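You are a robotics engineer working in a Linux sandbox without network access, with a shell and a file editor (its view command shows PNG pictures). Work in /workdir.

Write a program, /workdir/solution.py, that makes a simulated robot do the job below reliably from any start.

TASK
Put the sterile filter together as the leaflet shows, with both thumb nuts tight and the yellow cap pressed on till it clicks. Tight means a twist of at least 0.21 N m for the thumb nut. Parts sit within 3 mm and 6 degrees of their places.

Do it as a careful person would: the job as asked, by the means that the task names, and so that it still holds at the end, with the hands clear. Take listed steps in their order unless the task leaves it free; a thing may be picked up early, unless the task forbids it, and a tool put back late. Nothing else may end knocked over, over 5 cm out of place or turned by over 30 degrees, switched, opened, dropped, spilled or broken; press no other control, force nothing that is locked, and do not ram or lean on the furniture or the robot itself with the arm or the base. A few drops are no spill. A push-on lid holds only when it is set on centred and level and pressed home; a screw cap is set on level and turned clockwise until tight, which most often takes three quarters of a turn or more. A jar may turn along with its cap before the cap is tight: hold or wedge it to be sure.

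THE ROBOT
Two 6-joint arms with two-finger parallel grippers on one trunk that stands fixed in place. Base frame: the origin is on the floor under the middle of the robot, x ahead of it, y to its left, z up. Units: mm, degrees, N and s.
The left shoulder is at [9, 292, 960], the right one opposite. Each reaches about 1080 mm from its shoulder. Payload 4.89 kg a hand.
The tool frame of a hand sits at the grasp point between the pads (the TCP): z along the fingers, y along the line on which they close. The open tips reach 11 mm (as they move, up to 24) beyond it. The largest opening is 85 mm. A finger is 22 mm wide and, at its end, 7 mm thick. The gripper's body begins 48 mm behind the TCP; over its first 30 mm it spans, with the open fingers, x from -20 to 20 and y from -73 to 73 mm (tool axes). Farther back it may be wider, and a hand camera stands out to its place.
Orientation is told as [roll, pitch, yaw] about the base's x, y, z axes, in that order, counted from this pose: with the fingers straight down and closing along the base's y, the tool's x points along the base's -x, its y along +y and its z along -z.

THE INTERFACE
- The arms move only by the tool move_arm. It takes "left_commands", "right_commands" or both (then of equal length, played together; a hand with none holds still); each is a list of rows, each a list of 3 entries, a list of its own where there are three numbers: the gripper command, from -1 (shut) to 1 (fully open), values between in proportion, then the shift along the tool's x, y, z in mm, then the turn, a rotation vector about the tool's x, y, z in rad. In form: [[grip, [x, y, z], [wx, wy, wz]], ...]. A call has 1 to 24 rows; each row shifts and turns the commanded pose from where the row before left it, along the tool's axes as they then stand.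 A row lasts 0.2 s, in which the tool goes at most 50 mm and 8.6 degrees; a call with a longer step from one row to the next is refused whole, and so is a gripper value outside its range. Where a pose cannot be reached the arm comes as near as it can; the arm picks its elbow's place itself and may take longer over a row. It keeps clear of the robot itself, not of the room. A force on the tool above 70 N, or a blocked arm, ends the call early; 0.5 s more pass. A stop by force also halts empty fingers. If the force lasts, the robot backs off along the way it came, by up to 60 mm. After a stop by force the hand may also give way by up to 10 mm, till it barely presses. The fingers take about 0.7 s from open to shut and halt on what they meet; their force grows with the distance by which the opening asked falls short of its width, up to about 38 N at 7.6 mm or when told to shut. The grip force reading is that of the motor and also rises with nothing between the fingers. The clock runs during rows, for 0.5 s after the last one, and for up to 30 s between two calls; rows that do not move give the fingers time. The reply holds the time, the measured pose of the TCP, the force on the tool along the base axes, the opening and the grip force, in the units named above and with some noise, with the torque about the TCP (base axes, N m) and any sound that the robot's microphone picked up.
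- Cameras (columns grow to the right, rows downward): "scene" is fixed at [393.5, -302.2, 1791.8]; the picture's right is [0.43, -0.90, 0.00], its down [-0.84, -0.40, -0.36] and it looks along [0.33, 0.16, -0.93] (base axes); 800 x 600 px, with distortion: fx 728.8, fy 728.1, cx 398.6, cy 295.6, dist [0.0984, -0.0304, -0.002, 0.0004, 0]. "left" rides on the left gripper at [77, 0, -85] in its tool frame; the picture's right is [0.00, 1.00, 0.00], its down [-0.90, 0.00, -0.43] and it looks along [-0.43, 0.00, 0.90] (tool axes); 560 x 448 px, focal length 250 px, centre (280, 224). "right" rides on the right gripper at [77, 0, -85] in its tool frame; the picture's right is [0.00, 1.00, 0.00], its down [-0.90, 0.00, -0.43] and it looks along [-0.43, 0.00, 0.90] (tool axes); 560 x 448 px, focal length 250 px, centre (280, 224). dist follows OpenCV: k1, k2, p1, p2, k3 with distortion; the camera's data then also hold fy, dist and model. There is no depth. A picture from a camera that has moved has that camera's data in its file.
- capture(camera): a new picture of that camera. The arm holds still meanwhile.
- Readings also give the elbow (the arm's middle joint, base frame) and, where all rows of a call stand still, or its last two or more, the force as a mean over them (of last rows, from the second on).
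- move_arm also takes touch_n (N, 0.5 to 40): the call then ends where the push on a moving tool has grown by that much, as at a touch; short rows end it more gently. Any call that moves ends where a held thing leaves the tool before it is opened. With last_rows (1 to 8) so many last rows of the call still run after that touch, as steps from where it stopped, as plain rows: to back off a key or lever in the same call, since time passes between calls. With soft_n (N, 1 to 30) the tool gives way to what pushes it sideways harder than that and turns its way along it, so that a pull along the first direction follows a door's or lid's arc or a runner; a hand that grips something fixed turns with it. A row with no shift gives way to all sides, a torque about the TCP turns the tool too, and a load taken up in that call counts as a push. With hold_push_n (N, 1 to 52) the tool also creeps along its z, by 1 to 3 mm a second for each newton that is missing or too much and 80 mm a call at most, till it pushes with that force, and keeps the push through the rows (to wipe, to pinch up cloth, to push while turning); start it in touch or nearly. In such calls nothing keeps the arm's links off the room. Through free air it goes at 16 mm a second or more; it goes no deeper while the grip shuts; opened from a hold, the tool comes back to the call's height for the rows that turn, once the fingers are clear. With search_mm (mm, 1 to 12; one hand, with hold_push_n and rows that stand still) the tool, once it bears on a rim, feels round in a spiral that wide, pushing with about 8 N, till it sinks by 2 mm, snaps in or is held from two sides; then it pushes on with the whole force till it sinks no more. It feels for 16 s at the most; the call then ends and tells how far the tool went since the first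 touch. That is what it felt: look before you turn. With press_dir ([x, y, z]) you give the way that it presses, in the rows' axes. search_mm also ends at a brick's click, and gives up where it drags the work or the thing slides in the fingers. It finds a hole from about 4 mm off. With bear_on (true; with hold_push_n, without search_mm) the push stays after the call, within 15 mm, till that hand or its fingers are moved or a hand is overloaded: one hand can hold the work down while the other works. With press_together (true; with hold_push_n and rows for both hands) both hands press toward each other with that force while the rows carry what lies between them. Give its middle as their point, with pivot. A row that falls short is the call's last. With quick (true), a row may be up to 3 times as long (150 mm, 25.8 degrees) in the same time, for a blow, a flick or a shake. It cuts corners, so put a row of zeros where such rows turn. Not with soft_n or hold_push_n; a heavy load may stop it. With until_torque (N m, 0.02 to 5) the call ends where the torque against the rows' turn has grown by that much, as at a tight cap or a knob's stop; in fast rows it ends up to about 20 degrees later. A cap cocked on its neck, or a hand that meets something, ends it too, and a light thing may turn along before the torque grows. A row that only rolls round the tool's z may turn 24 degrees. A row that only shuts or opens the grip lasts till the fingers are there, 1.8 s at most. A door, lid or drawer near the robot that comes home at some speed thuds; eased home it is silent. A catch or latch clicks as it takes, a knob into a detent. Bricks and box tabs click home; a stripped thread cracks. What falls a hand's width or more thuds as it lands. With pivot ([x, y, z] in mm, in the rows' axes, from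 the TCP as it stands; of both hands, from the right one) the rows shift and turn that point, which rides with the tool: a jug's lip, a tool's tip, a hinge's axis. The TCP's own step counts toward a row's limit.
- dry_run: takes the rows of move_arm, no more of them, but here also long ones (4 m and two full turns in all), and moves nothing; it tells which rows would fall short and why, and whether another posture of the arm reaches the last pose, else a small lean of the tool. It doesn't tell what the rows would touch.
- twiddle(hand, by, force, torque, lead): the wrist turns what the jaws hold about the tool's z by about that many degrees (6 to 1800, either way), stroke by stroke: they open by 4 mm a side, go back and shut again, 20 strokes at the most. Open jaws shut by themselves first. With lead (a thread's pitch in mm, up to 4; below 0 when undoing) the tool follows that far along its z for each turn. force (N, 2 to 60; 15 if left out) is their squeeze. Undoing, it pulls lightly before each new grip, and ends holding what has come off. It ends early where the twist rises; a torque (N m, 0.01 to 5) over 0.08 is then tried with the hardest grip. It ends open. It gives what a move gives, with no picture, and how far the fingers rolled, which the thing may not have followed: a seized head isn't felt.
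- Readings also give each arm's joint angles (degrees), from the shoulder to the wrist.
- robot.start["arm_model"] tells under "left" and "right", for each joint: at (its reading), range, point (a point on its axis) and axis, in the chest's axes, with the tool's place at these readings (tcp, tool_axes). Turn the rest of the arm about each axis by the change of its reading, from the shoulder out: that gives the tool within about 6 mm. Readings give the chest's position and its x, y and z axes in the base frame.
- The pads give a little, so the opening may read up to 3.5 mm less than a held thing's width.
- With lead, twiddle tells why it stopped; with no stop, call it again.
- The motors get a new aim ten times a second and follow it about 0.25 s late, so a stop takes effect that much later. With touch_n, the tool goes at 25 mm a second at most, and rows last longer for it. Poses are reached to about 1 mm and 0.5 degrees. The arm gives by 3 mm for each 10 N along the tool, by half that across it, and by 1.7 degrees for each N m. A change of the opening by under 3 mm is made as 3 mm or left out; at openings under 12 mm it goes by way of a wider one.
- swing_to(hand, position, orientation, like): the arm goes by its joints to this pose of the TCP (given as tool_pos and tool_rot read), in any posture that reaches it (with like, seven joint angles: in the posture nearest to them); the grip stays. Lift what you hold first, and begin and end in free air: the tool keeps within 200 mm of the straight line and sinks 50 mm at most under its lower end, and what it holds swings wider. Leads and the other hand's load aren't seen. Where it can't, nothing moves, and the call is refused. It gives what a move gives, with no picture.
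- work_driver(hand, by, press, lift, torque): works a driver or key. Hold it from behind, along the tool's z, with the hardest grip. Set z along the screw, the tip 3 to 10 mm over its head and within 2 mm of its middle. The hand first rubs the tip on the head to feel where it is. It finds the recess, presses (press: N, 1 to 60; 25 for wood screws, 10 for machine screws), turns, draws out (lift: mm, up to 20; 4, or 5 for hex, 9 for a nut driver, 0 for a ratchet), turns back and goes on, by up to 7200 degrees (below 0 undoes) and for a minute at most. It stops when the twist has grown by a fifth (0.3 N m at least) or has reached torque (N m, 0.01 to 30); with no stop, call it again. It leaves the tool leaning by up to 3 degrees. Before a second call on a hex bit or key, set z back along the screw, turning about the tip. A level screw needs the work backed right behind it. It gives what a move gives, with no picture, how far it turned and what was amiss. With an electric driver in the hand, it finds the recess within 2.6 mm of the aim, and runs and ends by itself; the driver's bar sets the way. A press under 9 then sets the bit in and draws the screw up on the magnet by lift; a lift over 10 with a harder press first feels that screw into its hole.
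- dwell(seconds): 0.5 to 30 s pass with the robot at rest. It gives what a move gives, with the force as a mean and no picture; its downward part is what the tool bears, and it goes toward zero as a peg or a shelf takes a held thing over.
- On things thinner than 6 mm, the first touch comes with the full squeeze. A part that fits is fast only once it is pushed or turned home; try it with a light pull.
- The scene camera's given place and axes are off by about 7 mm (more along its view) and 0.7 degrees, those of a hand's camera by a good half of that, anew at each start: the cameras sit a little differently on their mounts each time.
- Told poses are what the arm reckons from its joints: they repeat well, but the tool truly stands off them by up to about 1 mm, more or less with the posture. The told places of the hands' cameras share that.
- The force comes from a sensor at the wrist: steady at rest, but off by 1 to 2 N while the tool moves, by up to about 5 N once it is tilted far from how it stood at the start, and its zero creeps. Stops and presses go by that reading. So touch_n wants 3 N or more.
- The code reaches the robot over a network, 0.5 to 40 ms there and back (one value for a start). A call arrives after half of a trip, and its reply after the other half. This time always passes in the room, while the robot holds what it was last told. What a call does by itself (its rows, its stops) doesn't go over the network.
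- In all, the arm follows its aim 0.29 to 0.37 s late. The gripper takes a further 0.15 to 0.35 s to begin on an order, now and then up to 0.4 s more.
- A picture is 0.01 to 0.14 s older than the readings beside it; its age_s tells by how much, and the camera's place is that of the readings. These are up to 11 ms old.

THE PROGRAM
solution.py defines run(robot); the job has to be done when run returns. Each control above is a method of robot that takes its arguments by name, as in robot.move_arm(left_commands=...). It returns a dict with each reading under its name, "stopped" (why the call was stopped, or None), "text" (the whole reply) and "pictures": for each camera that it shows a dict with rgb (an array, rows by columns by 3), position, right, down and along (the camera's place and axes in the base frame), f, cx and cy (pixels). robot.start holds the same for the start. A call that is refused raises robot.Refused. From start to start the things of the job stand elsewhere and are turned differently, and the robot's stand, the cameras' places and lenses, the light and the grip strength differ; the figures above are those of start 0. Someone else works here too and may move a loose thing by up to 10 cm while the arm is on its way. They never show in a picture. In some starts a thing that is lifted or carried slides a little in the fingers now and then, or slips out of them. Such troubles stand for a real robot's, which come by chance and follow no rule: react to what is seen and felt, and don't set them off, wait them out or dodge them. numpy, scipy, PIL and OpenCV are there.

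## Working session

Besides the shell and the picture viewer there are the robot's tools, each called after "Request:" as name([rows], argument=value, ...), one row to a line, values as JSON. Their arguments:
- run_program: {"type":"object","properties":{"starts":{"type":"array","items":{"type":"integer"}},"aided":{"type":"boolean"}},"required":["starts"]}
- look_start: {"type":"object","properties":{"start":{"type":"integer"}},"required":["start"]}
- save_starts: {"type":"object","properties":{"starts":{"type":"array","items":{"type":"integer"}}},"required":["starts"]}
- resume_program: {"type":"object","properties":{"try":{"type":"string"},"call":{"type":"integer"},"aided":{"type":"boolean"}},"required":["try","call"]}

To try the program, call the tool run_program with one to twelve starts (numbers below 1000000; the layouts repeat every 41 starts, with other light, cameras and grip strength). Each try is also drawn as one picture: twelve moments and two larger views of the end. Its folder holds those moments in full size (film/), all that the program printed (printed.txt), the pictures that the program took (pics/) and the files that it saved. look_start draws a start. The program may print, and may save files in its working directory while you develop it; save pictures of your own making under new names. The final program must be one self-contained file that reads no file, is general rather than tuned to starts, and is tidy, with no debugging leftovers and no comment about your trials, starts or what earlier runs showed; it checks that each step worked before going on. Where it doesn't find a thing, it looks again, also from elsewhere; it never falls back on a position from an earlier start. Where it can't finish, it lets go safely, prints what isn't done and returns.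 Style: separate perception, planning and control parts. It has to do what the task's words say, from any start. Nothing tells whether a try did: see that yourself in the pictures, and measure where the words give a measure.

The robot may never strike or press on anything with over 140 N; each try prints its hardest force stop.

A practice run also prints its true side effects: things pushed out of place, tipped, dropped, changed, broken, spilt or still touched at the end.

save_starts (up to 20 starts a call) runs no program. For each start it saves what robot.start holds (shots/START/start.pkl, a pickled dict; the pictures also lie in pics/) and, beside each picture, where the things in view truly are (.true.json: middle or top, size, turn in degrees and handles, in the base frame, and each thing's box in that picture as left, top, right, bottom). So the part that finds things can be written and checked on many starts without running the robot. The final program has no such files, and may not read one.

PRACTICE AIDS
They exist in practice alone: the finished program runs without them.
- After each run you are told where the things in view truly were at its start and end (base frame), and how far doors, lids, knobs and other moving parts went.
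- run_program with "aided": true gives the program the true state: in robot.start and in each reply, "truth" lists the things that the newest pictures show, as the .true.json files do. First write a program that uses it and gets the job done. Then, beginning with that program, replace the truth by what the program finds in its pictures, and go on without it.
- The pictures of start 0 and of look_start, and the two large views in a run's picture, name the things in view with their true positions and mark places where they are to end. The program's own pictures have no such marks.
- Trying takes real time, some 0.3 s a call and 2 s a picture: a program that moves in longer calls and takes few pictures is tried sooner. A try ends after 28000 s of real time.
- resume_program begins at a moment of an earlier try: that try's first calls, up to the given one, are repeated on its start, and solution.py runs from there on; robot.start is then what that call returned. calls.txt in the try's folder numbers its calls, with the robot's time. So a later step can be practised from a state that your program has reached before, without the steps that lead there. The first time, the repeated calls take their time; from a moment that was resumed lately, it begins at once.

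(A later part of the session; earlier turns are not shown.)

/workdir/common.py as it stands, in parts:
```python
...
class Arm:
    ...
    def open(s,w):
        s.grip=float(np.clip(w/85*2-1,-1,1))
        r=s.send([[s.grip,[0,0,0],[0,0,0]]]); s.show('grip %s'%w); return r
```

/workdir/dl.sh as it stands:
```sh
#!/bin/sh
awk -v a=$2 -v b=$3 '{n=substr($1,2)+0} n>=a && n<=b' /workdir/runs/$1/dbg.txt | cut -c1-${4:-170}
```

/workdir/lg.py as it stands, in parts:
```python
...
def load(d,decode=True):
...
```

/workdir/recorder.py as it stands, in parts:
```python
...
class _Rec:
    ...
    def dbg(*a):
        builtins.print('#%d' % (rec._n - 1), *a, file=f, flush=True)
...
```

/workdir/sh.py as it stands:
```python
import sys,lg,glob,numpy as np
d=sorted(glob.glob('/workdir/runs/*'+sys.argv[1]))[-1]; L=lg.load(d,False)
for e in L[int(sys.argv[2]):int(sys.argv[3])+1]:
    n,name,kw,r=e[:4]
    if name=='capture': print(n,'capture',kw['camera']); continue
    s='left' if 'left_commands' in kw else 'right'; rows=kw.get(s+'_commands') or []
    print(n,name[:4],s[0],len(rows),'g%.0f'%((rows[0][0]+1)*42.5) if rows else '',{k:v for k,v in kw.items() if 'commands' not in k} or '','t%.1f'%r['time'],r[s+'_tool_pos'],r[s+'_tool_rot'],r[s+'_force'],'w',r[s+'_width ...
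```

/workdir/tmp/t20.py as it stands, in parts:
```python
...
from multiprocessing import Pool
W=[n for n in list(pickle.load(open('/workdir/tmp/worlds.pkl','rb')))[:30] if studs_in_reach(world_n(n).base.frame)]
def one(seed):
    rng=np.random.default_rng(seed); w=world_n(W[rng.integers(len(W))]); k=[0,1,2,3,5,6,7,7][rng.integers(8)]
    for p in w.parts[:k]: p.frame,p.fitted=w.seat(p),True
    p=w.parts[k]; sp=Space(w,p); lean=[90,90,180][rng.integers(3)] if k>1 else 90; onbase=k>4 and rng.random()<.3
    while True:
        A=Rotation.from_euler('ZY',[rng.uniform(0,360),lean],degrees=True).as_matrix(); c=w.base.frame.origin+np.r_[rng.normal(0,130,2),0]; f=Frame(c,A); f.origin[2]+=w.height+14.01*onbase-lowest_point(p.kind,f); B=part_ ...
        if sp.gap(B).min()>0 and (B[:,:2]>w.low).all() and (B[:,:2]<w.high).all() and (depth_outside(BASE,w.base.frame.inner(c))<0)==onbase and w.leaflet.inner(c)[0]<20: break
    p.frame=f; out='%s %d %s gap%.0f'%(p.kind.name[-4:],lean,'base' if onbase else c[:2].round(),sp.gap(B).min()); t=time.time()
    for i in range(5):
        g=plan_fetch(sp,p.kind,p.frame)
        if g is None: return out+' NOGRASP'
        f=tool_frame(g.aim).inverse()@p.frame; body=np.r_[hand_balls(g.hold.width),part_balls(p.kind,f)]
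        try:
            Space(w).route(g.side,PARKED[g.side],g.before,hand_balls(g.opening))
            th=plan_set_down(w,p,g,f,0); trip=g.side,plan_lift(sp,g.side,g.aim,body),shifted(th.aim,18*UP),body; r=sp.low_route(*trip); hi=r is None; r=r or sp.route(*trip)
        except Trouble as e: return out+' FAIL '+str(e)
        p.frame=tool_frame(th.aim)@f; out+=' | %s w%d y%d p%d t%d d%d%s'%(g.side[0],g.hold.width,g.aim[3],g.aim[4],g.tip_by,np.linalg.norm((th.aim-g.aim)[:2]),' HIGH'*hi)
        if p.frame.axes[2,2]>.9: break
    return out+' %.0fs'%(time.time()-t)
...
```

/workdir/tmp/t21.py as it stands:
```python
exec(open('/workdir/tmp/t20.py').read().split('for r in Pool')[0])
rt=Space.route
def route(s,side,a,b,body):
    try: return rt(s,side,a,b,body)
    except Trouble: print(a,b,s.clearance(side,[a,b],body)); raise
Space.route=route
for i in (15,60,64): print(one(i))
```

Request:
run_program(starts=[84,94,103,104,107,93,96,97,102,105,108,110], aided=true)

```text
start 84: the program ran to its end; ended at 1350 s after 568 calls; force stops 0; side effects: none; picture: runs/023_start84/film.png
truly, at the start (base frame, mm): filter base middle [872.0, -210.0, 813.0], turned -90.0 degrees; porous support disc middle [757.0, -225.0, 747.0], turned -133.0 degrees; membrane ring middle [754.0, -106.0, 747.0], turned -41.0 degrees; filter barrel middle [803.0, 85.0, 767.0], turned 101.0 degrees; stepped seal middle [876.0, -422.0, 747.0], turned -30.0 degrees; head plate middle [759.0, -474.0, 754.0], turned 60.0 degrees; thumb nut middle [877.0, -339.0, 748.0], turned 179.0 degrees; thumb nut middle [706.0, -351.0, 748.0], turned 73.0 degrees; inlet cap middle [775.0, -334.0, 749.0], turned 20.0 degrees; track shoe middle [545.0, 301.0, 768.0], turned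 -95.0 degrees; retaining cap middle [440.0, 295.0, 747.0], turned 90.0 degrees; track shoe middle [544.0, 379.0, 768.0], turned -86.0 degrees; star nut middle [460.0, 365.0, 748.0], turned 90.0 degrees
truly, at the end (base frame, mm): filter base middle [878.0, -213.0, 813.0], turned -88.0 degrees; membrane ring middle [876.0, -214.0, 795.0], turned -178.0 degrees; filter barrel middle [876.0, -213.0, 824.0], turned -4.0 degrees; stepped seal middle [877.0, -213.0, 855.0], turned -44.0 degrees; head plate middle [877.0, -213.0, 877.0], turned 91.0 degrees; thumb nut middle [875.0, -153.0, 881.0], turned 66.0 degrees; thumb nut middle [878.0, -273.0, 881.0], turned 35.0 degrees; inlet cap middle [877.0, -213.0, 889.0], turned 11.0 degrees; track shoe middle [545.0, 301.0, 768.0], turned -95.0 degrees; pump leaflet middle [769.0, 510.0, 873.0], turned -90.0 degrees
#103 Trying again: the barrel has slid in the fingers
#116 Trying again: the membrane ring is not seen on its seat
#212 Trying again: the barrel is gone
#368 Trying again: stopped in row 9 (right hand): the held thing left the tool; the commanded pose is now the measured one
#392 Trying again: the head plate has slid in the fingers
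#567 The filter is assembled.

start 94: the program ran to its end; ended at 1044 s after 363 calls; force stops 0; side effects: none; picture: runs/023_start94/film.png
truly, at the start (base frame, mm): filter base middle [898.0, -160.0, 813.0], turned -91.0 degrees; porous support disc middle [926.0, 70.0, 747.0], turned -23.0 degrees; membrane ring middle [813.0, 0.0, 747.0], turned 125.0 degrees; filter barrel middle [771.0, 101.0, 767.0], turned 105.0 degrees; stepped seal middle [765.0, -458.0, 747.0], turned -73.0 degrees; head plate middle [787.0, -138.0, 754.0], turned -90.0 degrees; thumb nut middle [978.0, -496.0, 748.0], turned -171.0 degrees; thumb nut middle [882.0, -354.0, 748.0], turned -48.0 degrees; inlet cap middle [783.0, -318.0, 749.0], turned 54.0 degrees; door middle [150.0, -622.0, 999.0], turned to 0.0 degrees (shut 0.0, open 100.0); track shoe middle [596.0, 351.0, 768.0], turned -95.0 degrees; retaining cap middle [490.0, 345.0, 747.0], turned 90.0 degrees
truly, at the end (base frame, mm): filter base middle [876.0, -164.0, 813.0], turned -91.0 degrees; porous support disc middle [874.0, -165.0, 787.0], turned 95.0 degrees; membrane ring middle [874.0, -165.0, 795.0], turned -167.0 degrees; filter barrel middle [874.0, -164.0, 824.0], turned 66.0 degrees; stepped seal middle [874.0, -165.0, 855.0], turned -69.0 degrees; head plate middle [874.0, -164.0, 877.0], turned -92.0 degrees; thumb nut middle [876.0, -104.0, 881.0], turned -175.0 degrees; thumb nut middle [873.0, -224.0, 881.0], turned -109.0 degrees; inlet cap middle [874.0, -164.0, 888.0], turned 73.0 degrees; track shoe middle [596.0, 351.0, 768.0], turned -95.0 degrees; track shoe middle [595.0, 429.0, 768.0], turned -86.0 degrees
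truly, parts that move: door turns from 0 (shut) to 100 (open) degrees: 0 at the start, 0 to 0 on the way, 0 at the end
#362 The filter is assembled.

start 103: the program ran to its end; ended at 551 s after 306 calls; force stops 0; side effects: fh head on the floor; picture: runs/023_start103/film.png
truly, at the start (base frame, mm): filter base middle [866.0, -211.0, 813.0], turned -94.0 degrees; porous support disc middle [781.0, 14.0, 747.0], turned 107.0 degrees; membrane ring middle [769.0, -69.0, 747.0], turned -86.0 degrees; filter barrel middle [875.0, -8.0, 767.0], turned 28.0 degrees; stepped seal middle [946.0, -544.0, 747.0], turned 38.0 degrees; head plate middle [752.0, -191.0, 754.0], turned -93.0 degrees; thumb nut middle [859.0, -340.0, 748.0], turned 35.0 degrees; thumb nut middle [681.0, -264.0, 748.0], turned 16.0 degrees; inlet cap middle [719.0, -393.0, 749.0], turned -122.0 degrees; track shoe middle [545.0, 301.0, 768.0], turned -95.0 degrees; retaining cap middle [440.0, 295.0, 747.0], turned 90.0 degrees; track shoe middle [544.0, 379.0, 768.0], turned -86.0 degrees
truly, at the end (base frame, mm): filter base middle [866.0, -211.0, 813.0], turned -94.0 degrees; membrane ring middle [865.0, -211.0, 795.0], turned -101.0 degrees; filter barrel middle [866.0, -212.0, 824.0], turned 79.0 degrees; stepped seal middle [865.0, -212.0, 855.0], turned 9.0 degrees; head plate middle [534.0, -149.0, 14.0], turned 27.0 degrees; thumb nut middle [859.0, -340.0, 748.0], turned 35.0 degrees; thumb nut middle [681.0, -264.0, 748.0], turned 16.0 degrees; inlet cap middle [719.0, -393.0, 749.0], turned -122.0 degrees; pump leaflet middle [769.0, 510.0, 873.0], turned -90.0 degrees
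#70 Trying again: the membrane ring could not be gripped
#213 Trying again: stopped in row 9 (right hand): the held thing left the tool; the commanded pose is now the measured one
#305 Stopped because the head plate is not to be found. Not done: head plate, thumb nut, thumb nut, cap

start 104: the program ran to its end; ended at 961 s after 338 calls; force stops 0; side effects: none; picture: runs/023_start104/film.png
truly, at the start (base frame, mm): filter base middle [891.0, -159.0, 813.0], turned -174.0 degrees; porous support disc middle [928.0, 27.0, 747.0], turned 2.0 degrees; membrane ring middle [712.0, -61.0, 747.0], turned 62.0 degrees; filter barrel middle [790.0, 30.0, 767.0], turned -86.0 degrees; stepped seal middle [922.0, -314.0, 747.0], turned 34.0 degrees; head plate middle [757.0, -218.0, 754.0], turned -91.0 degrees; thumb nut middle [823.0, -525.0, 748.0], turned 44.0 degrees; thumb nut middle [943.0, -555.0, 748.0], turned -116.0 degrees; inlet cap middle [767.0, -418.0, 749.0], turned 70.0 degrees; track shoe middle [595.0, 301.0, 768.0], turned -95.0 degrees; retaining cap middle [490.0, 295.0, 747.0], turned 90.0 degrees; door middle [150.0, -672.0, 999.0], turned to 0.0 degrees (shut 0.0, open 100.0); track shoe middle [594.0, 379.0, 768.0], turned -86.0 degrees; star nut middle [510.0, 365.0, 748.0], turned 90.0 degrees
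truly, at the end (base frame, mm): filter base middle [835.0, -169.0, 813.0], turned -172.0 degrees; porous support disc middle [835.0, -167.0, 787.0], turned -5.0 degrees; membrane ring middle [836.0, -167.0, 795.0], turned 51.0 degrees; filter barrel middle [835.0, -167.0, 824.0], turned -118.0 degrees; stepped seal middle [834.0, -167.0, 855.0], turned 12.0 degrees; head plate middle [835.0, -167.0, 877.0], turned 8.0 degrees; thumb nut middle [775.0, -176.0, 881.0], turned 33.0 degrees; thumb nut middle [894.0, -159.0, 881.0], turned -70.0 degrees; inlet cap middle [835.0, -167.0, 888.0], turned 129.0 degrees; retaining cap middle [490.0, 295.0, 747.0], turned 90.0 degrees; track shoe middle [595.0, 301.0, 768.0], turned -95.0 degrees
truly, parts that move: door turns from 0 (shut) to 100 (open) degrees: 0 at the start, 0 to 0 on the way, 0 at the end
#337 The filter is assembled.

start 107: the program ran to its end; ended at 1002 s after 360 calls; force stops 0; side effects: none; picture: runs/023_start107/film.png
truly, at the start (base frame, mm): filter base middle [904.0, -113.0, 813.0], turned -93.0 degrees; porous support disc middle [872.0, 97.0, 747.0], turned 11.0 degrees; membrane ring middle [786.0, -16.0, 747.0], turned -165.0 degrees; filter barrel middle [962.0, 82.0, 767.0], turned 55.0 degrees; stepped seal middle [865.0, -309.0, 747.0], turned -101.0 degrees; head plate middle [790.0, -160.0, 754.0], turned -87.0 degrees; thumb nut middle [807.0, -488.0, 748.0], turned 133.0 degrees; thumb nut middle [758.0, -306.0, 748.0], turned 57.0 degrees; inlet cap middle [915.0, -372.0, 749.0], turned 22.0 degrees; door middle [150.0, -622.0, 999.0], turned to 0.0 degrees (shut 0.0, open 100.0); track shoe middle [596.0, 351.0, 768.0], turned -95.0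 degrees; retaining cap middle [490.0, 345.0, 747.0], turned 90.0 degrees
truly, at the end (base frame, mm): filter base middle [864.0, -142.0, 813.0], turned -95.0 degrees; membrane ring middle [863.0, -142.0, 795.0], turned 120.0 degrees; filter barrel middle [863.0, -143.0, 824.0], turned 100.0 degrees; stepped seal middle [862.0, -143.0, 855.0], turned -95.0 degrees; head plate middle [863.0, -142.0, 877.0], turned -94.0 degrees; thumb nut middle [867.0, -82.0, 881.0], turned 127.0 degrees; thumb nut middle [858.0, -202.0, 881.0], turned 57.0 degrees; inlet cap middle [863.0, -142.0, 888.0], turned -3.0 degrees
truly, parts that move: door turns from 0 (shut) to 100 (open) degrees: 0 at the start, 0 to 0 on the way, 0 at the end
#359 The filter is assembled.

start 93: the program ran to its end; ended at 887 s after 314 calls; force stops 0; side effects: none; picture: runs/023_start93/film.png
truly, at the start (base frame, mm): filter base middle [767.0, -183.0, 813.0], turned -84.0 degrees; porous support disc middle [774.0, -12.0, 747.0], turned 20.0 degrees; membrane ring middle [607.0, -64.0, 747.0], turned 65.0 degrees; filter barrel middle [809.0, 89.0, 767.0], turned 63.0 degrees; stepped seal middle [694.0, -398.0, 747.0], turned 172.0 degrees; head plate middle [638.0, -196.0, 754.0], turned -81.0 degrees; thumb nut middle [603.0, -364.0, 748.0], turned 113.0 degrees; thumb nut middle [772.0, -540.0, 748.0], turned 30.0 degrees; inlet cap middle [768.0, -397.0, 749.0], turned -81.0 degrees; track shoe middle [445.0, 301.0, 768.0], turned -95.0 degrees
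truly, at the end (base frame, mm): filter base middle [767.0, -183.0, 813.0], turned -84.0 degrees; porous support disc middle [767.0, -183.0, 787.0], turned 66.0 degrees; membrane ring middle [766.0, -183.0, 795.0], turned -9.0 degrees; filter barrel middle [766.0, -183.0, 824.0], turned -25.0 degrees; stepped seal middle [766.0, -182.0, 855.0], turned 168.0 degrees; head plate middle [766.0, -183.0, 877.0], turned -84.0 degrees; thumb nut middle [773.0, -242.0, 881.0], turned 118.0 degrees; thumb nut middle [759.0, -123.0, 881.0], turned -11.0 degrees; inlet cap middle [766.0, -183.0, 888.0], turned -51.0 degrees; pump leaflet middle [669.0, 510.0, 873.0], turned -90.0 degrees
#313 The filter is assembled.

start 96: the program ran to its end; ended at 954 s after 347 calls; force stops 0; side effects: none; picture: runs/023_start96/film.png
truly, at the start (base frame, mm): filter base middle [872.0, -210.0, 813.0], turned -90.0 degrees; porous support disc middle [879.0, 59.0, 747.0], turned 166.0 degrees; membrane ring middle [734.0, -97.0, 747.0], turned 174.0 degrees; filter barrel middle [821.0, -38.0, 767.0], turned -144.0 degrees; stepped seal middle [777.0, -442.0, 747.0], turned -154.0 degrees; head plate middle [752.0, -234.0, 754.0], turned 71.0 degrees; thumb nut middle [779.0, -353.0, 748.0], turned 34.0 degrees; thumb nut middle [999.0, -475.0, 748.0], turned 180.0 degrees; inlet cap middle [895.0, -480.0, 749.0], turned 70.0 degrees; track shoe middle [545.0, 301.0, 768.0], turned -95.0 degrees; retaining cap middle [440.0, 295.0, 747.0], turned 90.0 degrees; track shoe middle [544.0, 379.0, 768.0], turned -86.0 degrees; star nut middle [460.0, 365.0, 748.0], turned 90.0 degrees; door middle [100.0, -672.0, 999.0], turned to 0.0 degrees (shut 0.0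, open 100.0); star nut middle [388.0, 365.0, 748.0], turned 90.0 degrees
truly, at the end (base frame, mm): filter base middle [871.0, -210.0, 813.0], turned -90.0 degrees; porous support disc middle [870.0, -210.0, 787.0], turned 85.0 degrees; membrane ring middle [871.0, -209.0, 795.0], turned -146.0 degrees; filter barrel middle [870.0, -210.0, 824.0], turned -104.0 degrees; stepped seal middle [869.0, -210.0, 855.0], turned 156.0 degrees; head plate middle [870.0, -209.0, 877.0], turned 90.0 degrees; thumb nut middle [870.0, -270.0, 881.0], turned 36.0 degrees; thumb nut middle [870.0, -150.0, 881.0], turned 132.0 degrees; inlet cap middle [870.0, -210.0, 889.0], turned 110.0 degrees; pump leaflet middle [769.0, 510.0, 873.0], turned -90.0 degrees
truly, parts that move: door turns from 0 (shut) to 100 (open) degrees: 0 at the start, 0 to 0 on the way, 0 at the end
#74 Trying again: the support disc does not go onto its seat
#346 The filter is assembled.

start 97: the program ran to its end; ended at 891 s after 310 calls; force stops 0; side effects: none; picture: runs/023_start97/film.png
truly, at the start (base frame, mm): filter base middle [872.0, -260.0, 813.0], turned -90.0 degrees; porous support disc middle [849.0, 42.0, 747.0], turned 29.0 degrees; membrane ring middle [754.0, -151.0, 747.0], turned 84.0 degrees; filter barrel middle [953.0, 28.0, 767.0], turned 68.0 degrees; stepped seal middle [876.0, -103.0, 747.0], turned 145.0 degrees; head plate middle [743.0, -303.0, 754.0], turned -121.0 degrees; thumb nut middle [840.0, -419.0, 748.0], turned 93.0 degrees; thumb nut middle [758.0, -484.0, 748.0], turned -134.0 degrees; inlet cap middle [710.0, -536.0, 749.0], turned 66.0 degrees; track shoe middle [546.0, 251.0, 768.0], turned -95.0 degrees;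 retaining cap middle [440.0, 245.0, 747.0], turned 90.0 degrees; track shoe middle [544.0, 329.0, 768.0], turned -86.0 degrees; star nut middle [460.0, 315.0, 748.0], turned 90.0 degrees
truly, at the end (base frame, mm): filter base middle [871.0, -259.0, 813.0], turned -90.0 degrees; porous support disc middle [870.0, -259.0, 787.0], turned 100.0 degrees; membrane ring middle [870.0, -260.0, 795.0], turned 13.0 degrees; filter barrel middle [871.0, -260.0, 824.0], turned 108.0 degrees; stepped seal middle [870.0, -259.0, 855.0], turned 164.0 degrees; head plate middle [870.0, -259.0, 877.0], turned -90.0 degrees; thumb nut middle [870.0, -319.0, 881.0], turned 94.0 degrees; thumb nut middle [870.0, -199.0, 881.0], turned 169.0 degrees; inlet cap middle [870.0, -259.0, 888.0], turned 57.0 degrees; pump leaflet middle [769.0, 460.0, 873.0], turned -90.0 degrees
#309 The filter is assembled.

start 102: the program ran to its end; ended at 901 s after 320 calls; force stops 0; side effects: none; picture: runs/023_start102/film.png
truly, at the start (base frame, mm): filter base middle [810.0, -161.0, 813.0], turned -88.0 degrees; porous support disc middle [696.0, 141.0, 747.0], turned -49.0 degrees; membrane ring middle [689.0, -57.0, 747.0], turned -140.0 degrees; filter barrel middle [805.0, 82.0, 767.0], turned -168.0 degrees; stepped seal middle [972.0, -434.0, 747.0], turned -101.0 degrees; head plate middle [669.0, -194.0, 754.0], turned -101.0 degrees; thumb nut middle [701.0, -511.0, 748.0], turned -160.0 degrees; thumb nut middle [675.0, -377.0, 748.0], turned 48.0 degrees; inlet cap middle [766.0, -322.0, 749.0], turned 42.0 degrees; door middle [50.0, -622.0, 999.0], turned to 0.0 degrees (shut 0.0, open 100.0)
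truly, at the end (base frame, mm): filter base middle [810.0, -161.0, 813.0], turned -89.0 degrees; porous support disc middle [809.0, -161.0, 787.0], turned -118.0 degrees; membrane ring middle [809.0, -160.0, 795.0], turned -129.0 degrees; filter barrel middle [808.0, -161.0, 824.0], turned -126.0 degrees; stepped seal middle [809.0, -161.0, 855.0], turned -94.0 degrees; head plate middle [808.0, -161.0, 877.0], turned -89.0 degrees; thumb nut middle [807.0, -101.0, 881.0], turned 145.0 degrees; thumb nut middle [809.0, -221.0, 881.0], turned 43.0 degrees; inlet cap middle [808.0, -161.0, 888.0], turned 64.0 degrees; pump leaflet middle [718.0, 560.0, 873.0], turned -90.0 degrees
truly, parts that move: door turns from 0 (shut) to 100 (open) degrees: 0 at the start, 0 to 0 on the way, 0 at the end
#319 The filter is assembled.

start 105: the program ran to its end; ended at 886 s after 317 calls; force stops 0; side effects: none; picture: runs/023_start105/film.png
truly, at the start (base frame, mm): filter base middle [750.0, -293.0, 813.0], turned -83.0 degrees; porous support disc middle [635.0, -109.0, 747.0], turned -137.0 degrees; membrane ring middle [849.0, 48.0, 747.0], turned 40.0 degrees; filter barrel middle [674.0, -6.0, 767.0], turned -144.0 degrees; stepped seal middle [763.0, -454.0, 747.0], turned 0.0 degrees; head plate middle [626.0, -247.0, 754.0], turned -103.0 degrees; thumb nut middle [704.0, -110.0, 748.0], turned -91.0 degrees; thumb nut middle [904.0, -569.0, 748.0], turned -120.0 degrees; inlet cap middle [701.0, -520.0, 749.0], turned -103.0 degrees; track shoe middle [446.0, 251.0, 768.0], turned -95.0 degrees; track shoe middle [444.0, 329.0, 768.0], turned -86.0 degrees; filter leaflet middle [947.0, -267.0, 873.0], turned -90.0 degrees
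truly, at the end (base frame, mm): filter base middle [750.0, -293.0, 813.0], turned -83.0 degrees; porous support disc middle [749.0, -294.0, 787.0], turned -157.0 degrees; membrane ring middle [749.0, -294.0, 795.0], turned 10.0 degrees; filter barrel middle [748.0, -294.0, 824.0], turned -88.0 degrees; stepped seal middle [748.0, -294.0, 855.0], turned -3.0 degrees; head plate middle [748.0, -293.0, 877.0], turned -83.0 degrees; thumb nut middle [741.0, -234.0, 881.0], turned -138.0 degrees; thumb nut middle [755.0, -353.0, 881.0], turned -171.0 degrees; inlet cap middle [748.0, -293.0, 888.0], turned 124.0 degrees; pump leaflet middle [669.0, 460.0, 873.0], turned -90.0 degrees
#316 The filter is assembled.

start 108: the program ran to its end; ended at 1282 s after 523 calls; force stops 0; side effects: none; picture: runs/023_start108/film.png
truly, at the start (base frame, mm): filter base middle [858.0, -197.0, 813.0], turned -98.0 degrees; porous support disc middle [744.0, -63.0, 747.0], turned 175.0 degrees; membrane ring middle [856.0, 116.0, 747.0], turned -85.0 degrees; filter barrel middle [999.0, 73.0, 767.0], turned 110.0 degrees; stepped seal middle [766.0, -511.0, 747.0], turned 130.0 degrees; head plate middle [747.0, -210.0, 754.0], turned 88.0 degrees; thumb nut middle [872.0, -332.0, 748.0], turned -112.0 degrees; thumb nut middle [738.0, -389.0, 748.0], turned -178.0 degrees; inlet cap middle [887.0, -380.0, 749.0], turned -91.0 degrees; track shoe middle [546.0, 301.0, 768.0], turned -95.0 degrees; retaining cap middle [440.0, 295.0, 747.0], turned 90.0 degrees; door middle [100.0, -672.0, 999.0], turned to 0.0 degrees (shut 0.0, open 100.0); track shoe middle [545.0, 379.0, 768.0], turned -86.0 degrees; star nut middle [460.0, 365.0, 748.0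], turned 90.0 degrees
truly, at the end (base frame, mm): filter base middle [854.0, -193.0, 813.0], turned -100.0 degrees; membrane ring middle [853.0, -193.0, 795.0], turned -56.0 degrees; filter barrel middle [854.0, -193.0, 824.0], turned 149.0 degrees; stepped seal middle [853.0, -193.0, 855.0], turned -125.0 degrees; head plate middle [853.0, -193.0, 877.0], turned 80.0 degrees; thumb nut middle [842.0, -252.0, 881.0], turned -149.0 degrees; thumb nut middle [862.0, -134.0, 881.0], turned -8.0 degrees; inlet cap middle [853.0, -193.0, 888.0], turned -80.0 degrees; track shoe middle [546.0, 301.0, 768.0], turned -95.0 degrees; pump leaflet middle [769.0, 511.0, 873.0], turned -90.0 degrees
truly, parts that move: door turns from 0 (shut) to 100 (open) degrees: 0 at the start, 0 to 0 on the way, 0 at the end
#156 Trying again: stopped in row 6 (right hand): the held thing left the tool; the commanded pose is now the measured one
#295 Trying again: stopped in row 6 (right hand): the held thing left the tool; the commanded pose is now the measured one
#344 Trying again: stopped in row 8 (right hand): the held thing left the tool; the commanded pose is now the measured one
#522 The filter is assembled.

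start 110: the program ran to its end; ended at 882 s after 317 calls; force stops 0; side effects: none; picture: runs/023_start110/film.png
truly, at the start (base frame, mm): filter base middle [867.0, -122.0, 813.0], turned -83.0 degrees; porous support disc middle [825.0, 42.0, 747.0], turned 49.0 degrees; membrane ring middle [742.0, -24.0, 747.0], turned 102.0 degrees; filter barrel middle [718.0, 155.0, 767.0], turned -58.0 degrees; stepped seal middle [835.0, -330.0, 747.0], turned -92.0 degrees; head plate middle [739.0, -231.0, 754.0], turned -80.0 degrees; thumb nut middle [781.0, -456.0, 748.0], turned 24.0 degrees; thumb nut middle [758.0, -344.0, 748.0], turned 176.0 degrees; inlet cap middle [700.0, -404.0, 749.0], turned -63.0 degrees; track shoe middle [545.0, 351.0, 768.0], turned -95.0 degrees; retaining cap middle [440.0, 345.0, 747.0], turned 90.0 degrees; track shoe middle [544.0, 429.0, 768.0], turned -86.0 degrees; star nut middle [460.0, 415.0, 748.0], turned 90.0 degrees
truly, at the end (base frame, mm): filter base middle [867.0, -122.0, 813.0], turned -83.0 degrees; porous support disc middle [866.0, -122.0, 787.0], turned -15.0 degrees; membrane ring middle [866.0, -123.0, 795.0], turned 39.0 degrees; filter barrel middle [865.0, -122.0, 824.0], turned -101.0 degrees; stepped seal middle [865.0, -122.0, 855.0], turned -96.0 degrees; head plate middle [865.0, -122.0, 877.0], turned -83.0 degrees; thumb nut middle [858.0, -62.0, 881.0], turned -19.0 degrees; thumb nut middle [872.0, -182.0, 881.0], turned -176.0 degrees; inlet cap middle [865.0, -122.0, 888.0], turned -16.0 degrees; track shoe middle [545.0, 351.0, 768.0], turned -95.0 degrees
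#316 The filter is assembled.
```

```bash
cd /workdir && ./dl.sh 023_start103 60 72; ./dl.sh 023_start103 200 214; python3 sh.py 023_start103 207 216; cat > tr.py <<'EOF'
import sys; sys.path.insert(0,'/workdir'); import lg
L=lg.load('/workdir/runs/'+sys.argv[1],False); last={}
for e in L[int(sys.argv[2]):int(sys.argv[3])+1]:
    for q in e[3].get('truth') or []:
        if any(k in q['name'] for k in sys.argv[4:]) and 'centre' in q:
            v=(q['centre'],q['yaw'],q['tilt'])
            if v not in last.setdefault(q['name'],[]): print(e[0],q['name'],*v); last[q['name']].append(v)
EOF
python3 tr.py 023_start103 200 230 plate; echo; ./dl.sh 023_start96 55 75; python3 tr.py 023_start96 55 80 disc; echo;  ./dl.sh 023_start84 90 215 | grep -v filter;  python3 tr.py 023_start84 90 215 barrel ring "filter base"
```

```text
#63 filter [ 865.44 -211.61] 85.82 1.00 0.73 [0.13 0.09 0.1 ]
#63 pose support disc 2 [ 865.94 -212.04  789.76] [-0.07 -0.12  0.99] 0.80 1.00 True
#63 noted support disc [-1.23 -0.09  1.57] 3.1 38.6 True False
#67 take membrane ring right [769.   -69.96 763.09  45.     0.  ] 74 [769.   -69.96] [769.04 -69.84]
#70 Trying again: the membrane ring could not be gripped
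#202 filter [ 865.35 -211.55] 85.79 1.00 0.63 [0.13 0.09 0.1 ]
#202 pose seal 2 [ 865.72 -211.98  856.82] [-0.02 -0.01  1.  ] 0.81 1.00 True
#202 noted seal [-0.49 -0.28 -0.3 ] 0.6 108.1 True False
#206 take head plate right [ 751.94 -191.75  762.09   87.09    0.  ] 74 [ 751.94 -191.75] [ 752.52 -190.64]
#208 gripped right [ 752.52 -190.64  762.09   87.14    0.  ] 0.0 56.0 37.9
#209 pose head plate 1 [ 752.45 -190.99  745.77] [ 0.01 -0.    1.  ] 0.97 1.00 True
#209 held head plate [ 0.31 -0.03  0.46] True
#210 way [[752, -190, 780, 87, 0], [765, -177, 780, 86, 0], [765, -177, 920, 86, 0], [865, -212, 920, 86, 0]]
#212 pose head plate 1 [ 765.24 -176.82  763.61] [-0.01 -0.01  1.  ] 0.92 1.00 True
#212 held head plate [ 0.01 -0.    0.06] True
#213 Trying again: stopped in row 9 (right hand): the held thing left the tool; the commanded pose is now the measured one
207 move r 12 g74 {'touch_n': 7} t354.7 [752.4, -190.8, 761.9] [0.1, 0.1, 87.0] [-0.3, 0.8, 0.0] w 73.9 0.0  
208 move r 1 g47  t356.1 [752.4, -190.8, 762.0] [0.1, 0.1, 87.0] [-0.5, 0.4, 1.1] w 56.0 37.9  
209 capture right
210 move r 4 g47  t357.8 [752.3, -190.1, 780.3] [0.1, 0.1, 87.0] [-0.1, 0.3, -2.2] w 56.0 37.8  
211 move r 4 g47  t359.3 [765.1, -176.7, 779.9] [-0.3, -0.3, 85.8] [0.1, 0.2, -2.1] w 56.0 37.3  
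212 capture right
213 move r 9 g47  t361.6 [764.2, -177.2, 920.6] [0.0, -0.3, 85.8] [0.1, 0.7, -0.2] w 47.1 0.1 row 9 (right hand): the held thing left the tool; the commanded  thud
214 move r 1 g67  t362.8 [764.2, -177.2, 920.7] [0.0, -0.3, 85.8] [0.1, 0.5, -0.2] w 67.3 0.0  thud
215 move r 9 g67 {'touch_n': 10} t365.2 [764.4, -177.1, 960.6] [0.1, -0.3, 85.8] [-0.2, 0.6, 0.1] w 67.3 0.1  
216 move r 8 g67  t367.4 [826.7, -145.2, 943.5] [0.1, 0.0, 119.9] [-0.1, 0.5, -0.1] w 67.3 0.1  
200 head plate [752.0, -191.0, 754.0] -93.0 0
210 head plate [752.0, -190.0, 772.0] -93.0 0
211 head plate [765.0, -177.0, 772.0] -94.0 1
213 head plate [692.0, -155.0, 765.0] -108.0 134
214 head plate [534.0, -149.0, 14.0] 27.0 0

#55 way [[786, 53, 782, -15, 0], [726, -27, 802, -15, 0], [787, -188, 782, -75, 0], [787, -188, 819, -75, 0], [870, -210, 819, -75, 0]]
#58 pose support disc 1 [ 787.41 -187.43  763.3 ] [0. 0. 1.] 0.50 1.00 True
#58 held support disc [0.01 0.   0.01] True
#61 pose support disc 1 [ 869.95 -210.32  799.43] [0. 0. 1.] 0.58 0.94 True
#61 held support disc [0.01 0.01 0.1 ] True
#61 moved? 0.2 1.00 0.51
#67 seat support disc [-0.44  0.51  2.   -0.07  0.  ] [ 0.  -0.3  0.5]
#68 felt [-1.34  0.21  2.3   0.73  0.2 ] stopped in row 4 (right hand): it sank and bears again, or is held from two sides; the commanded pose is now the measured one
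#69 centred [ 0.26 -0.19  2.9   0.23  0.  ] None [ 0.4  0.1 -0.7]
#70 felt [-1.34  0.21  2.4   1.53  0.2 ] stopped in row 4 (right hand): it sank and bears again, or is held from two sides; the commanded pose is now the measured one
#71 centred [-0.04  0.61  3.    0.23  0.  ] None [ 0.  -0.3  0.1]
#74 Trying again: the support disc does not go onto its seat
55 porous support disc [786.0, 53.0, 765.0] 145.0 0
56 porous support disc [726.0, -27.0, 785.0] 145.0 0
57 porous support disc [788.0, -188.0, 764.0] 86.0 0
59 porous support disc [787.0, -187.0, 801.0] 85.0 0
60 porous support disc [870.0, -211.0, 801.0] 85.0 0
62 porous support disc [870.0, -210.0, 801.0] 85.0 1
63 porous support disc [871.0, -210.0, 801.0] 85.0 1
64 porous support disc [870.0, -211.0, 802.0] 85.0 0
65 porous support disc [871.0, -209.0, 801.0] 85.0 0
66 porous support disc [870.0, -210.0, 801.0] 85.0 0
67 porous support disc [870.0, -210.0, 788.0] 85.0 0
68 porous support disc [869.0, -210.0, 789.0] 86.0 0
69 porous support disc [870.0, -211.0, 789.0] 86.0 0
70 porous support disc [869.0, -210.0, 789.0] 87.0 0
71 porous support disc [870.0, -210.0, 789.0] 86.0 0
72 porous support disc [871.0, -211.0, 801.0] 86.0 0
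73 porous support disc [787.0, -187.0, 802.0] 85.0 0
74 porous support disc [787.0, -188.0, 765.0] 85.0 0
75 porous support disc [726.0, -109.0, 785.0] 85.0 0
76 porous support disc [785.0, 53.0, 765.0] 145.0 0
77 porous support disc [785.0, 53.0, 747.0] 145.0 0

#90 pose barrel 1 [802.83  83.59 765.61] [-0.01  0.    1.  ] 0.53 0.84 True
#90 held barrel [-0.03 -0.    0.53] True
#91 way [[803, 84, 796, 0, 0], [728, -109, 796, 50, 0], [780, -210, 796, 50, 0], [780, -210, 859, 50, 0], [870, -210, 859, 50, 0]]
#94 pose barrel 1 [ 778.41 -210.16  785.76] [-0. -0.  1.] 0.28 0.64 False
#94 held barrel [ 0.   -0.   -1.65] False
#98 pose barrel 1 [ 869.47 -210.29  861.12] [-0.01 -0.01  1.  ] 0.05 0.90 False
#98 held barrel [ -0.09  -0.02 -14.92] False
#103 Trying again: the barrel has slid in the fingers
#116 pose membrane ring 2 [ 876.93 -215.37  786.71] [-0.08 -0.31  0.95] 0.33 0.26 False
#116 noted membrane ring [-4.16  0.46 -7.09] 8.9 32.7 False True
#116 Trying again: the membrane ring is not seen on its seat
#134 blob membrane ring [ 844.   -204.    777.44] 0.65
#134 blob membrane ring [ 852.   -228.    891.44] 0.37
#146 pose membrane ring 5 [ 844.03 -205.96  779.54] [ 0.83 -0.24 -0.51] 0.58 1.00 True
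#146 noted membrane ring [ 10.39  37.99 -17.34] 24.1 13.7 False True
#152 gripped right [ 836.33 -203.7   791.97  -16.34  -30.  ] 59.42942052127767 53.9 22.5
#168 pose membrane ring 5 [ 746.37 -206.7   744.55] [ 0.01 -0.03 -1.  ] 0.65 1.00 True
#168 noted membrane ring [ 11.41 129.98 -48.89] 0.8 -1.7 False False
#172 pose support disc 2 [ 877.   -214.58  783.82] [ 0.16 -0.06  0.99] 0.77 1.00 True
#172 noted support disc [-1.31 -2.08 -1.72] 3.9 34.6 True False
#175 take membrane ring right [ 746.28 -206.52  760.41    0.      0.  ] 74 [ 746.28 -206.52] [ 746.03 -206.42]
#177 gripped right [ 746.03 -206.42  760.41    0.      0.  ] 0.0 55.2 29.3
#178 pose membrane ring 1 [ 746.02 -206.65  746.1 ] [ 0. -0.  1.] 0.65 1.00 True
#178 held membrane ring [ 0.   -0.    0.63] True
#179 way [[746, -207, 778, 0, 0], [784, -193, 778, -68, 0], [784, -193, 826, -68, 0], [876, -214, 826, -68, 0]]
#181 pose membrane ring 1 [ 784.73 -192.31  764.39] [ 0.01 -0.    1.  ] 0.62 1.00 True
#181 held membrane ring [ 0.   -0.01 -0.02] True
#184 pose membrane ring 1 [ 875.75 -213.65  811.37] [0. 0. 1.] 0.58 1.00 True
#184 held membrane ring [-0.02  0.04  0.15] True
#184 moved? 1.5 0.92 0.40
#185 seat membrane ring [ 0.08 -0.04  0.1   0.07  0.  ] [-0.4 -0.6  0.7]
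#191 pose membrane ring 2 [ 876.03 -213.79  793.01] [ 0.   -0.04  1.  ] 0.71 1.00 True
#191 noted membrane ring [ 0.02  0.7  -0.43] 1.1 46.5 True False
#195 take barrel right [804.05  33.82 778.91   0.     0.  ] 74 [804.05  33.82] None
#212 Trying again: the barrel is gone
90 filter base [872.0, -210.0, 813.0] -90.0 0
90 membrane ring [871.0, -210.0, 795.0] -116.0 0
90 filter barrel [803.0, 84.0, 768.0] 101.0 0
91 filter barrel [802.0, 84.0, 784.0] 101.0 0
92 filter barrel [735.0, -97.0, 767.0] 162.0 0
93 filter barrel [787.0, -199.0, 767.0] 162.0 0
95 filter barrel [788.0, -200.0, 767.0] 162.0 0
96 filter barrel [789.0, -200.0, 826.0] 162.0 1
97 filter base [878.0, -213.0, 813.0] -88.0 0
97 membrane ring [874.0, -213.0, 797.0] -110.0 8
97 filter barrel [866.0, -211.0, 832.0] 147.0 63
99 membrane ring [872.0, -214.0, 798.0] -110.0 10
99 filter barrel [866.0, -213.0, 829.0] 145.0 76
100 membrane ring [873.0, -214.0, 798.0] -110.0 9
100 filter barrel [867.0, -213.0, 829.0] 144.0 76
101 membrane ring [844.0, -205.0, 781.0] -114.0 55
101 filter barrel [777.0, -216.0, 818.0] 146.0 68
102 filter barrel [777.0, -213.0, 827.0] 146.0 67
103 filter barrel [779.0, -212.0, 773.0] 145.0 71
104 filter barrel [727.0, -129.0, 769.0] 142.0 84
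105 filter barrel [799.0, 35.0, 769.0] 91.0 86
106 filter barrel [800.0, 35.0, 768.0] 91.0 86
107 filter barrel [800.0, 35.0, 767.0] 90.0 90
153 membrane ring [844.0, -205.0, 799.0] -114.0 55
154 membrane ring [745.0, -206.0, 764.0] -110.0 4
155 membrane ring [746.0, -206.0, 750.0] -110.0 4
156 membrane ring [747.0, -206.0, 747.0] -110.0 0
179 membrane ring [747.0, -206.0, 765.0] -110.0 0
180 membrane ring [785.0, -192.0, 765.0] -178.0 0
182 membrane ring [784.0, -192.0, 812.0] -178.0 0
183 membrane ring [876.0, -213.0, 813.0] -178.0 0
185 membrane ring [876.0, -213.0, 795.0] -178.0 0
```

```bash
cd /workdir && cat > drops.py <<'EOF'
import sys,glob; sys.path.insert(0,'/workdir'); import lg, numpy as np
P=('porous support disc','membrane ring','filter barrel','stepped seal','head plate','thumb nut','inlet cap')
for d in sorted(sum((glob.glob('/workdir/runs/%s*'%a) for a in sys.argv[1:]),[])):
    ns=[int(l.split()[0][1:]) for l in open(d+'/dbg.txt') if 'left the tool' in l or 'SABOTAGE' in l]
    if not ns: continue
    L=lg.load(d,False); front=float([l for l in open(d+'/dbg.txt') if ' table ' in l][0].split('[')[1].split()[0])
    for n in ns:
        side='left' if 'left_commands' in L[n][2] else 'right'; a,b=(np.array(L[k][3][side+'_tool_pos']) for k in (n-1,n))
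        T=lambda k:[q for q in L[k][3].get('truth') or [] if q['name'] in P]
        k0=max(k for k in range(n) if L[k][1]=='move_arm'); q=min(T(k0),key=lambda q:np.linalg.norm(q['centre']-a)); others=[r['centre'] for r in T(k0) if r['name']==q['name'] and r is not q and r['centre']!=q['centre']]
        e=[r for k in range(n,min(n+14,len(L))) for r in T(k) if r['name']==q['name'] and r['centre'] not in others]
        print(d[-12:],n,q['name'].split()[-1],a.round().astype(int),b.round().astype(int),'->',e and (e[-1]['centre'],e[-1]['tilt'],round(np.linalg.norm((e[-1]['centre']-b)[:2]))),'front',front)
EOF
python3 drops.py 016 017 018 019 02
```

```text
/016_start13 229 nut [ 693 -360  785] [ 655 -171  786] -> ([706.0, -123.0, 765.0], 1, 70) front 608.0Traceback (most recent call last):
  File "/workdir/drops.py", line 8, in <module>
    side='left' if 'left_commands' in L[n][2] else 'right'; a,b=(np.array(L[k][3][side+'_tool_pos']) for k in (n-1,n))
                                                            ^^^
  File "/workdir/drops.py", line 8, in <genexpr>
    side='left' if 'left_commands' in L[n][2] else 'right'; a,b=(np.array(L[k][3][side+'_tool_pos']) for k in (n-1,n))
                                                                          ~~~~~~~^^^^^^^^^^^^^^^^^^
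KeyError: 'right_tool_pos'
```

```bash
cd /workdir && sed -i "s/for k in (n-1,n))/for k in (max(k for k in range(n) if L[k][1]=='move_arm'),n))/; s/ or 'SABOTAGE' in l//" drops.py && python3 drops.py 016 017 018 019 02
```

```text
/016_start13 229 nut [ 693 -360  785] [ 655 -171  786] -> ([706.0, -123.0, 765.0], 1, 70) front 608.0
/016_start60 143 plate [ 626 -260  761] [ 627 -261  779] -> ([648.0, -197.0, 771.0], 0, 67) front 556.0
/021_start12 237 ring [ 842 -225  776] [ 841 -225  793] -> ([843.0, -224.0, 762.0], 0, 2) front 700.0
/022_start84 402 nut [ 877 -340  784] [ 877 -340  804] -> ([905.0, -307.0, 748.0], 180, 43) front 660.0
023_start103 213 plate [ 765 -177  780] [ 764 -177  921] -> ([534.0, -149.0, 14.0], 0, 232) front 660.0
023_start108 156 seal [ 789 -466  783] [ 800 -375  784] -> ([791.0, -449.0, 747.0], 0, 75) front 664.0
023_start108 295 nut [742 -22 786] [841 -58 786] -> ([792.0, -25.0, 748.0], 0, 59) front 664.0
023_start108 344 nut [856 -62 785] [856 -63 921] -> ([922.0, -102.0, 748.0], 0, 77) front 664.0
/023_start84 368 plate [ 760 -472  779] [ 767 -447  778] -> ([765.0, -454.0, 754.0], 0, 7) front 660.0
```

```bash
cd /workdir && sed -e 's/studs_in_reach(world_n(n).base.frame)/studs_in_reach(world_n(n).base.frame,6)/' -e 's/k=\[0,1,2,3,5,6,7,7\]/k=[5,6,7,7,5,6,7,7]/' -e 's/rng.random()<.3/True/' -e "s/'base' if onbase else c\[:2\].round()/(c-w.base.frame.origin)[:2].round()/" tmp/t20.py > tmp/t21.py; export OMP_NUM_THREADS=1 OPENBLAS_NUM_THREADS=1; time python3 tmp/t21.py 0 30 | cut -c1-150; python3 sh.py 023_start103 66 71; python3 tr.py 023_start103 60 72 ring; python3 sh.py 023_start96 50 55; ./dl.sh 023_start96 36 56; python3 tr.py 023_start96 38 56 disc
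```

```text
 nut 90 [ 14. -70.] gap0 | r w30 y14 p-51 t0 d132 | r w30 y-75 p45 t-90 d9 1s
 nut 180 [-30.  55.] gap0 | r w30 y-10 p-45 t90 d71 | r w30 y80 p-39 t90 d14 1s
cap 90 [-13.  71.] gap0 | r w20 y-27 p-45 t90 d76 0s
 nut 90 [-24.  70.] gap0 | r w30 y-66 p-45 t90 d82 0s
cap 180 [31. 31.] gap0 FAIL the left hand finds no free way
cap 90 [-47. -20.] gap0 | r w18 y17 p-21 t0 d53 | r w20 y17 p-45 t89 d18 0s
 nut 90 [40. 27.] gap0 NOGRASP
 nut 180 [ 26. -60.] gap0 | r w30 y35 p-48 t90 d113 HIGH | r w30 y-10 p-45 t90 d16 2s
cap 90 [-39. -55.] gap0 | r w20 y-12 p-45 t90 d37 0s
cap 180 [-12. -50.] gap0 | r w20 y25 p-45 t90 d72 | r w20 y-65 p-45 t90 d13 2s
cap 90 [ 35. -32.] gap0 | r w20 y-61 p33 t0 d101 | r w20 y73 p-45 t89 d5 1s
 nut 180 [-45.  25.] gap0 | r w30 y-50 p-45 t90 d57 | r w30 y85 p45 t-90 d15 0s
cap 180 [-8. 80.] gap0 | r w20 y-25 p-45 t90 d75 | r w20 y65 p-42 t90 d11 1s
cap 180 [ 29. -48.] gap0 | r w20 y-50 p45 t-90 d153 HIGH | r w20 y85 p-45 t89 d12 2s
cap 90 [ 4. 67.] gap0 | r w18 y-72 p-36 t0 d94 | r w20 y17 p-45 t90 d19 1s
 nut 180 [28. 43.] gap0 | r w30 y-75 p-45 t90 d114 | l w30 y60 p45 t-90 d21 2s
 nut 180 [ 33. -43.] gap0 | r w30 y-75 p45 t-90 d147 | r w30 y-75 p-45 t90 d14 2s
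cap 90 [-49. -10.] gap0 | r w18 y27 p-21 t0 d57 | r w20 y72 p-45 t90 d44 0s
cap 90 [-0. 51.] gap0 FAIL the right hand finds no free way
cap 90 [41. 41.] gap0 NOGRASP
cap 90 [41. 54.] gap0 | r w18 y-46 p36 t0 d86 HIGH | r w20 y-1 p-48 t89 d32 2s
cap 90 [26. 69.] gap0 NOGRASP
cap 90 [-39.  55.] gap0 | r w18 y-21 p-21 t0 d59 | r w20 y68 p-45 t90 d7 0s
 nut 90 [-40.  33.] gap0 | r w16 y-23 p-27 t0 d65 | r w30 y21 p-45 t90 d8 0s
cap 180 [-24. -44.] gap0 | r w20 y20 p-45 t90 d69 | r w20 y-70 p-45 t89 d13 1s
 nut 180 [-40.  65.] gap0 | r w30 y-50 p-45 t90 d50 | r w30 y85 p45 t-89 d15 1s
cap 90 [ -9. -38.] gap0 FAIL the right hand finds no free way
 nut 90 [ 37. -35.] gap0 NOGRASP
cap 90 [ 47. -55.] gap0 | r w18 y83 p-39 t0 d92 HIGH | r w20 y-6 p-45 t89 d23 HIGH 3s
 nut 90 [39. -6.] gap0 NOGRASP
66 move r 5 g74  t122.9 [769.1, -69.8, 820.8] [0.1, -0.2, 45.1] [-0.2, 0.2, 0.7] w 73.9 0.0  
67 capture right
68 move r 12 g74 {'touch_n': 7} t126.3 [769.0, -69.8, 769.4] [-0.4, 0.1, 44.5] [-0.3, 0.6, 3.0] w 73.9 0.8 row 12 (right hand): the force on the tool changed by as much as 
69 move r 5 g74  t127.9 [768.8, -69.8, 770.4] [0.3, 0.1, 44.5] [0.2, 0.5, 0.4] w 73.9 0.1  
70 move r 5 g74  t129.5 [769.7, -69.8, 820.8] [0.3, 0.1, 45.0] [0.0, -0.1, 0.0] w 73.9 0.1  
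71 move r 9 g74  t131.9 [817.6, -102.3, 881.3] [0.0, -0.2, 90.4] [-0.4, -0.2, 0.1] w 73.9 0.1  
60 membrane ring [769.0, -69.0, 747.0] -86.0 0
68 membrane ring [820.0, -92.0, 747.0] -87.0 0
50 move r 5 g64  t104.9 [786.0, 53.2, 822.8] [-0.1, -0.2, -15.2] [-0.3, -0.3, -0.5] w 64.5 0.1  
51 capture right
52 move r 12 g64 {'touch_n': 7} t108.0 [785.8, 53.3, 763.5] [0.2, 0.2, -14.7] [-0.8, 0.2, -0.3] w 64.5 0.0  
53 move r 1 g37  t110.1 [785.7, 53.1, 764.2] [0.2, 0.2, -14.7] [-0.4, 0.1, -0.3] w 46.0 35.4  
54 capture right
55 move r 4 g37  t111.7 [785.6, 53.3, 782.3] [-0.2, -0.1, -15.2] [-0.1, 0.1, -0.5] w 46.0 35.4  
#37 calib 11 [0.18 0.09 0.24 0.11 0.09 0.19 0.33 0.15 0.25] [ 870.05 -209.81  778.47] [ 0.5   1.2  -1.11  0.13  0.25 -0.22]
#37 table [ 660. -632.] [1144.  176.] 738.4658748854208 [ 0.5   1.2  -1.11  0.13  0.25 -0.22] [ 3.75 -0.2   1.15  0.12  0.28 -0.22]
#37 [('base', [870.0, -209.7]), ('support disc', [878.8, 58.7]), ('membrane ring', [734.1, -97.4]), ('barrel', [821.3, -38.5]), ('seal', [775.6, -443.5]), ('head plate', 
#41 take support disc right [876.38  58.32 764.17  10.    -9.  ] 64 [878.75  58.74] [878.51  59.4 ]
#43 gripped right [876.13  58.98 764.17  10.    -9.  ] 0 46.0 35.2
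#51 take support disc right [785.37  53.29 764.36 -15.     0.  ] 64 [785.37  53.29] [785.41  53.27]
#53 gripped right [785.41  53.27 764.36 -15.     0.  ] 0.0 46.0 35.4
#54 pose support disc 1 [785.33  53.23 745.79] [0. 0. 1.] 0.58 0.99 True
#54 held support disc [0.02 0.01 0.87] True
#55 way [[786, 53, 782, -15, 0], [726, -27, 802, -15, 0], [787, -188, 782, -75, 0], [787, -188, 819, -75, 0], [870, -210, 819, -75, 0]]
38 porous support disc [879.0, 59.0, 747.0] 166.0 0
43 porous support disc [879.0, 60.0, 747.0] 166.0 0
44 porous support disc [879.0, 60.0, 765.0] 166.0 0
45 porous support disc [786.0, 52.0, 765.0] 145.0 1
46 porous support disc [786.0, 53.0, 747.0] 145.0 0
55 porous support disc [786.0, 53.0, 765.0] 145.0 0
56 porous support disc [726.0, -27.0, 785.0] 145.0 0
real	0m15.617s
user	0m27.827s
sys	0m0.487s
```

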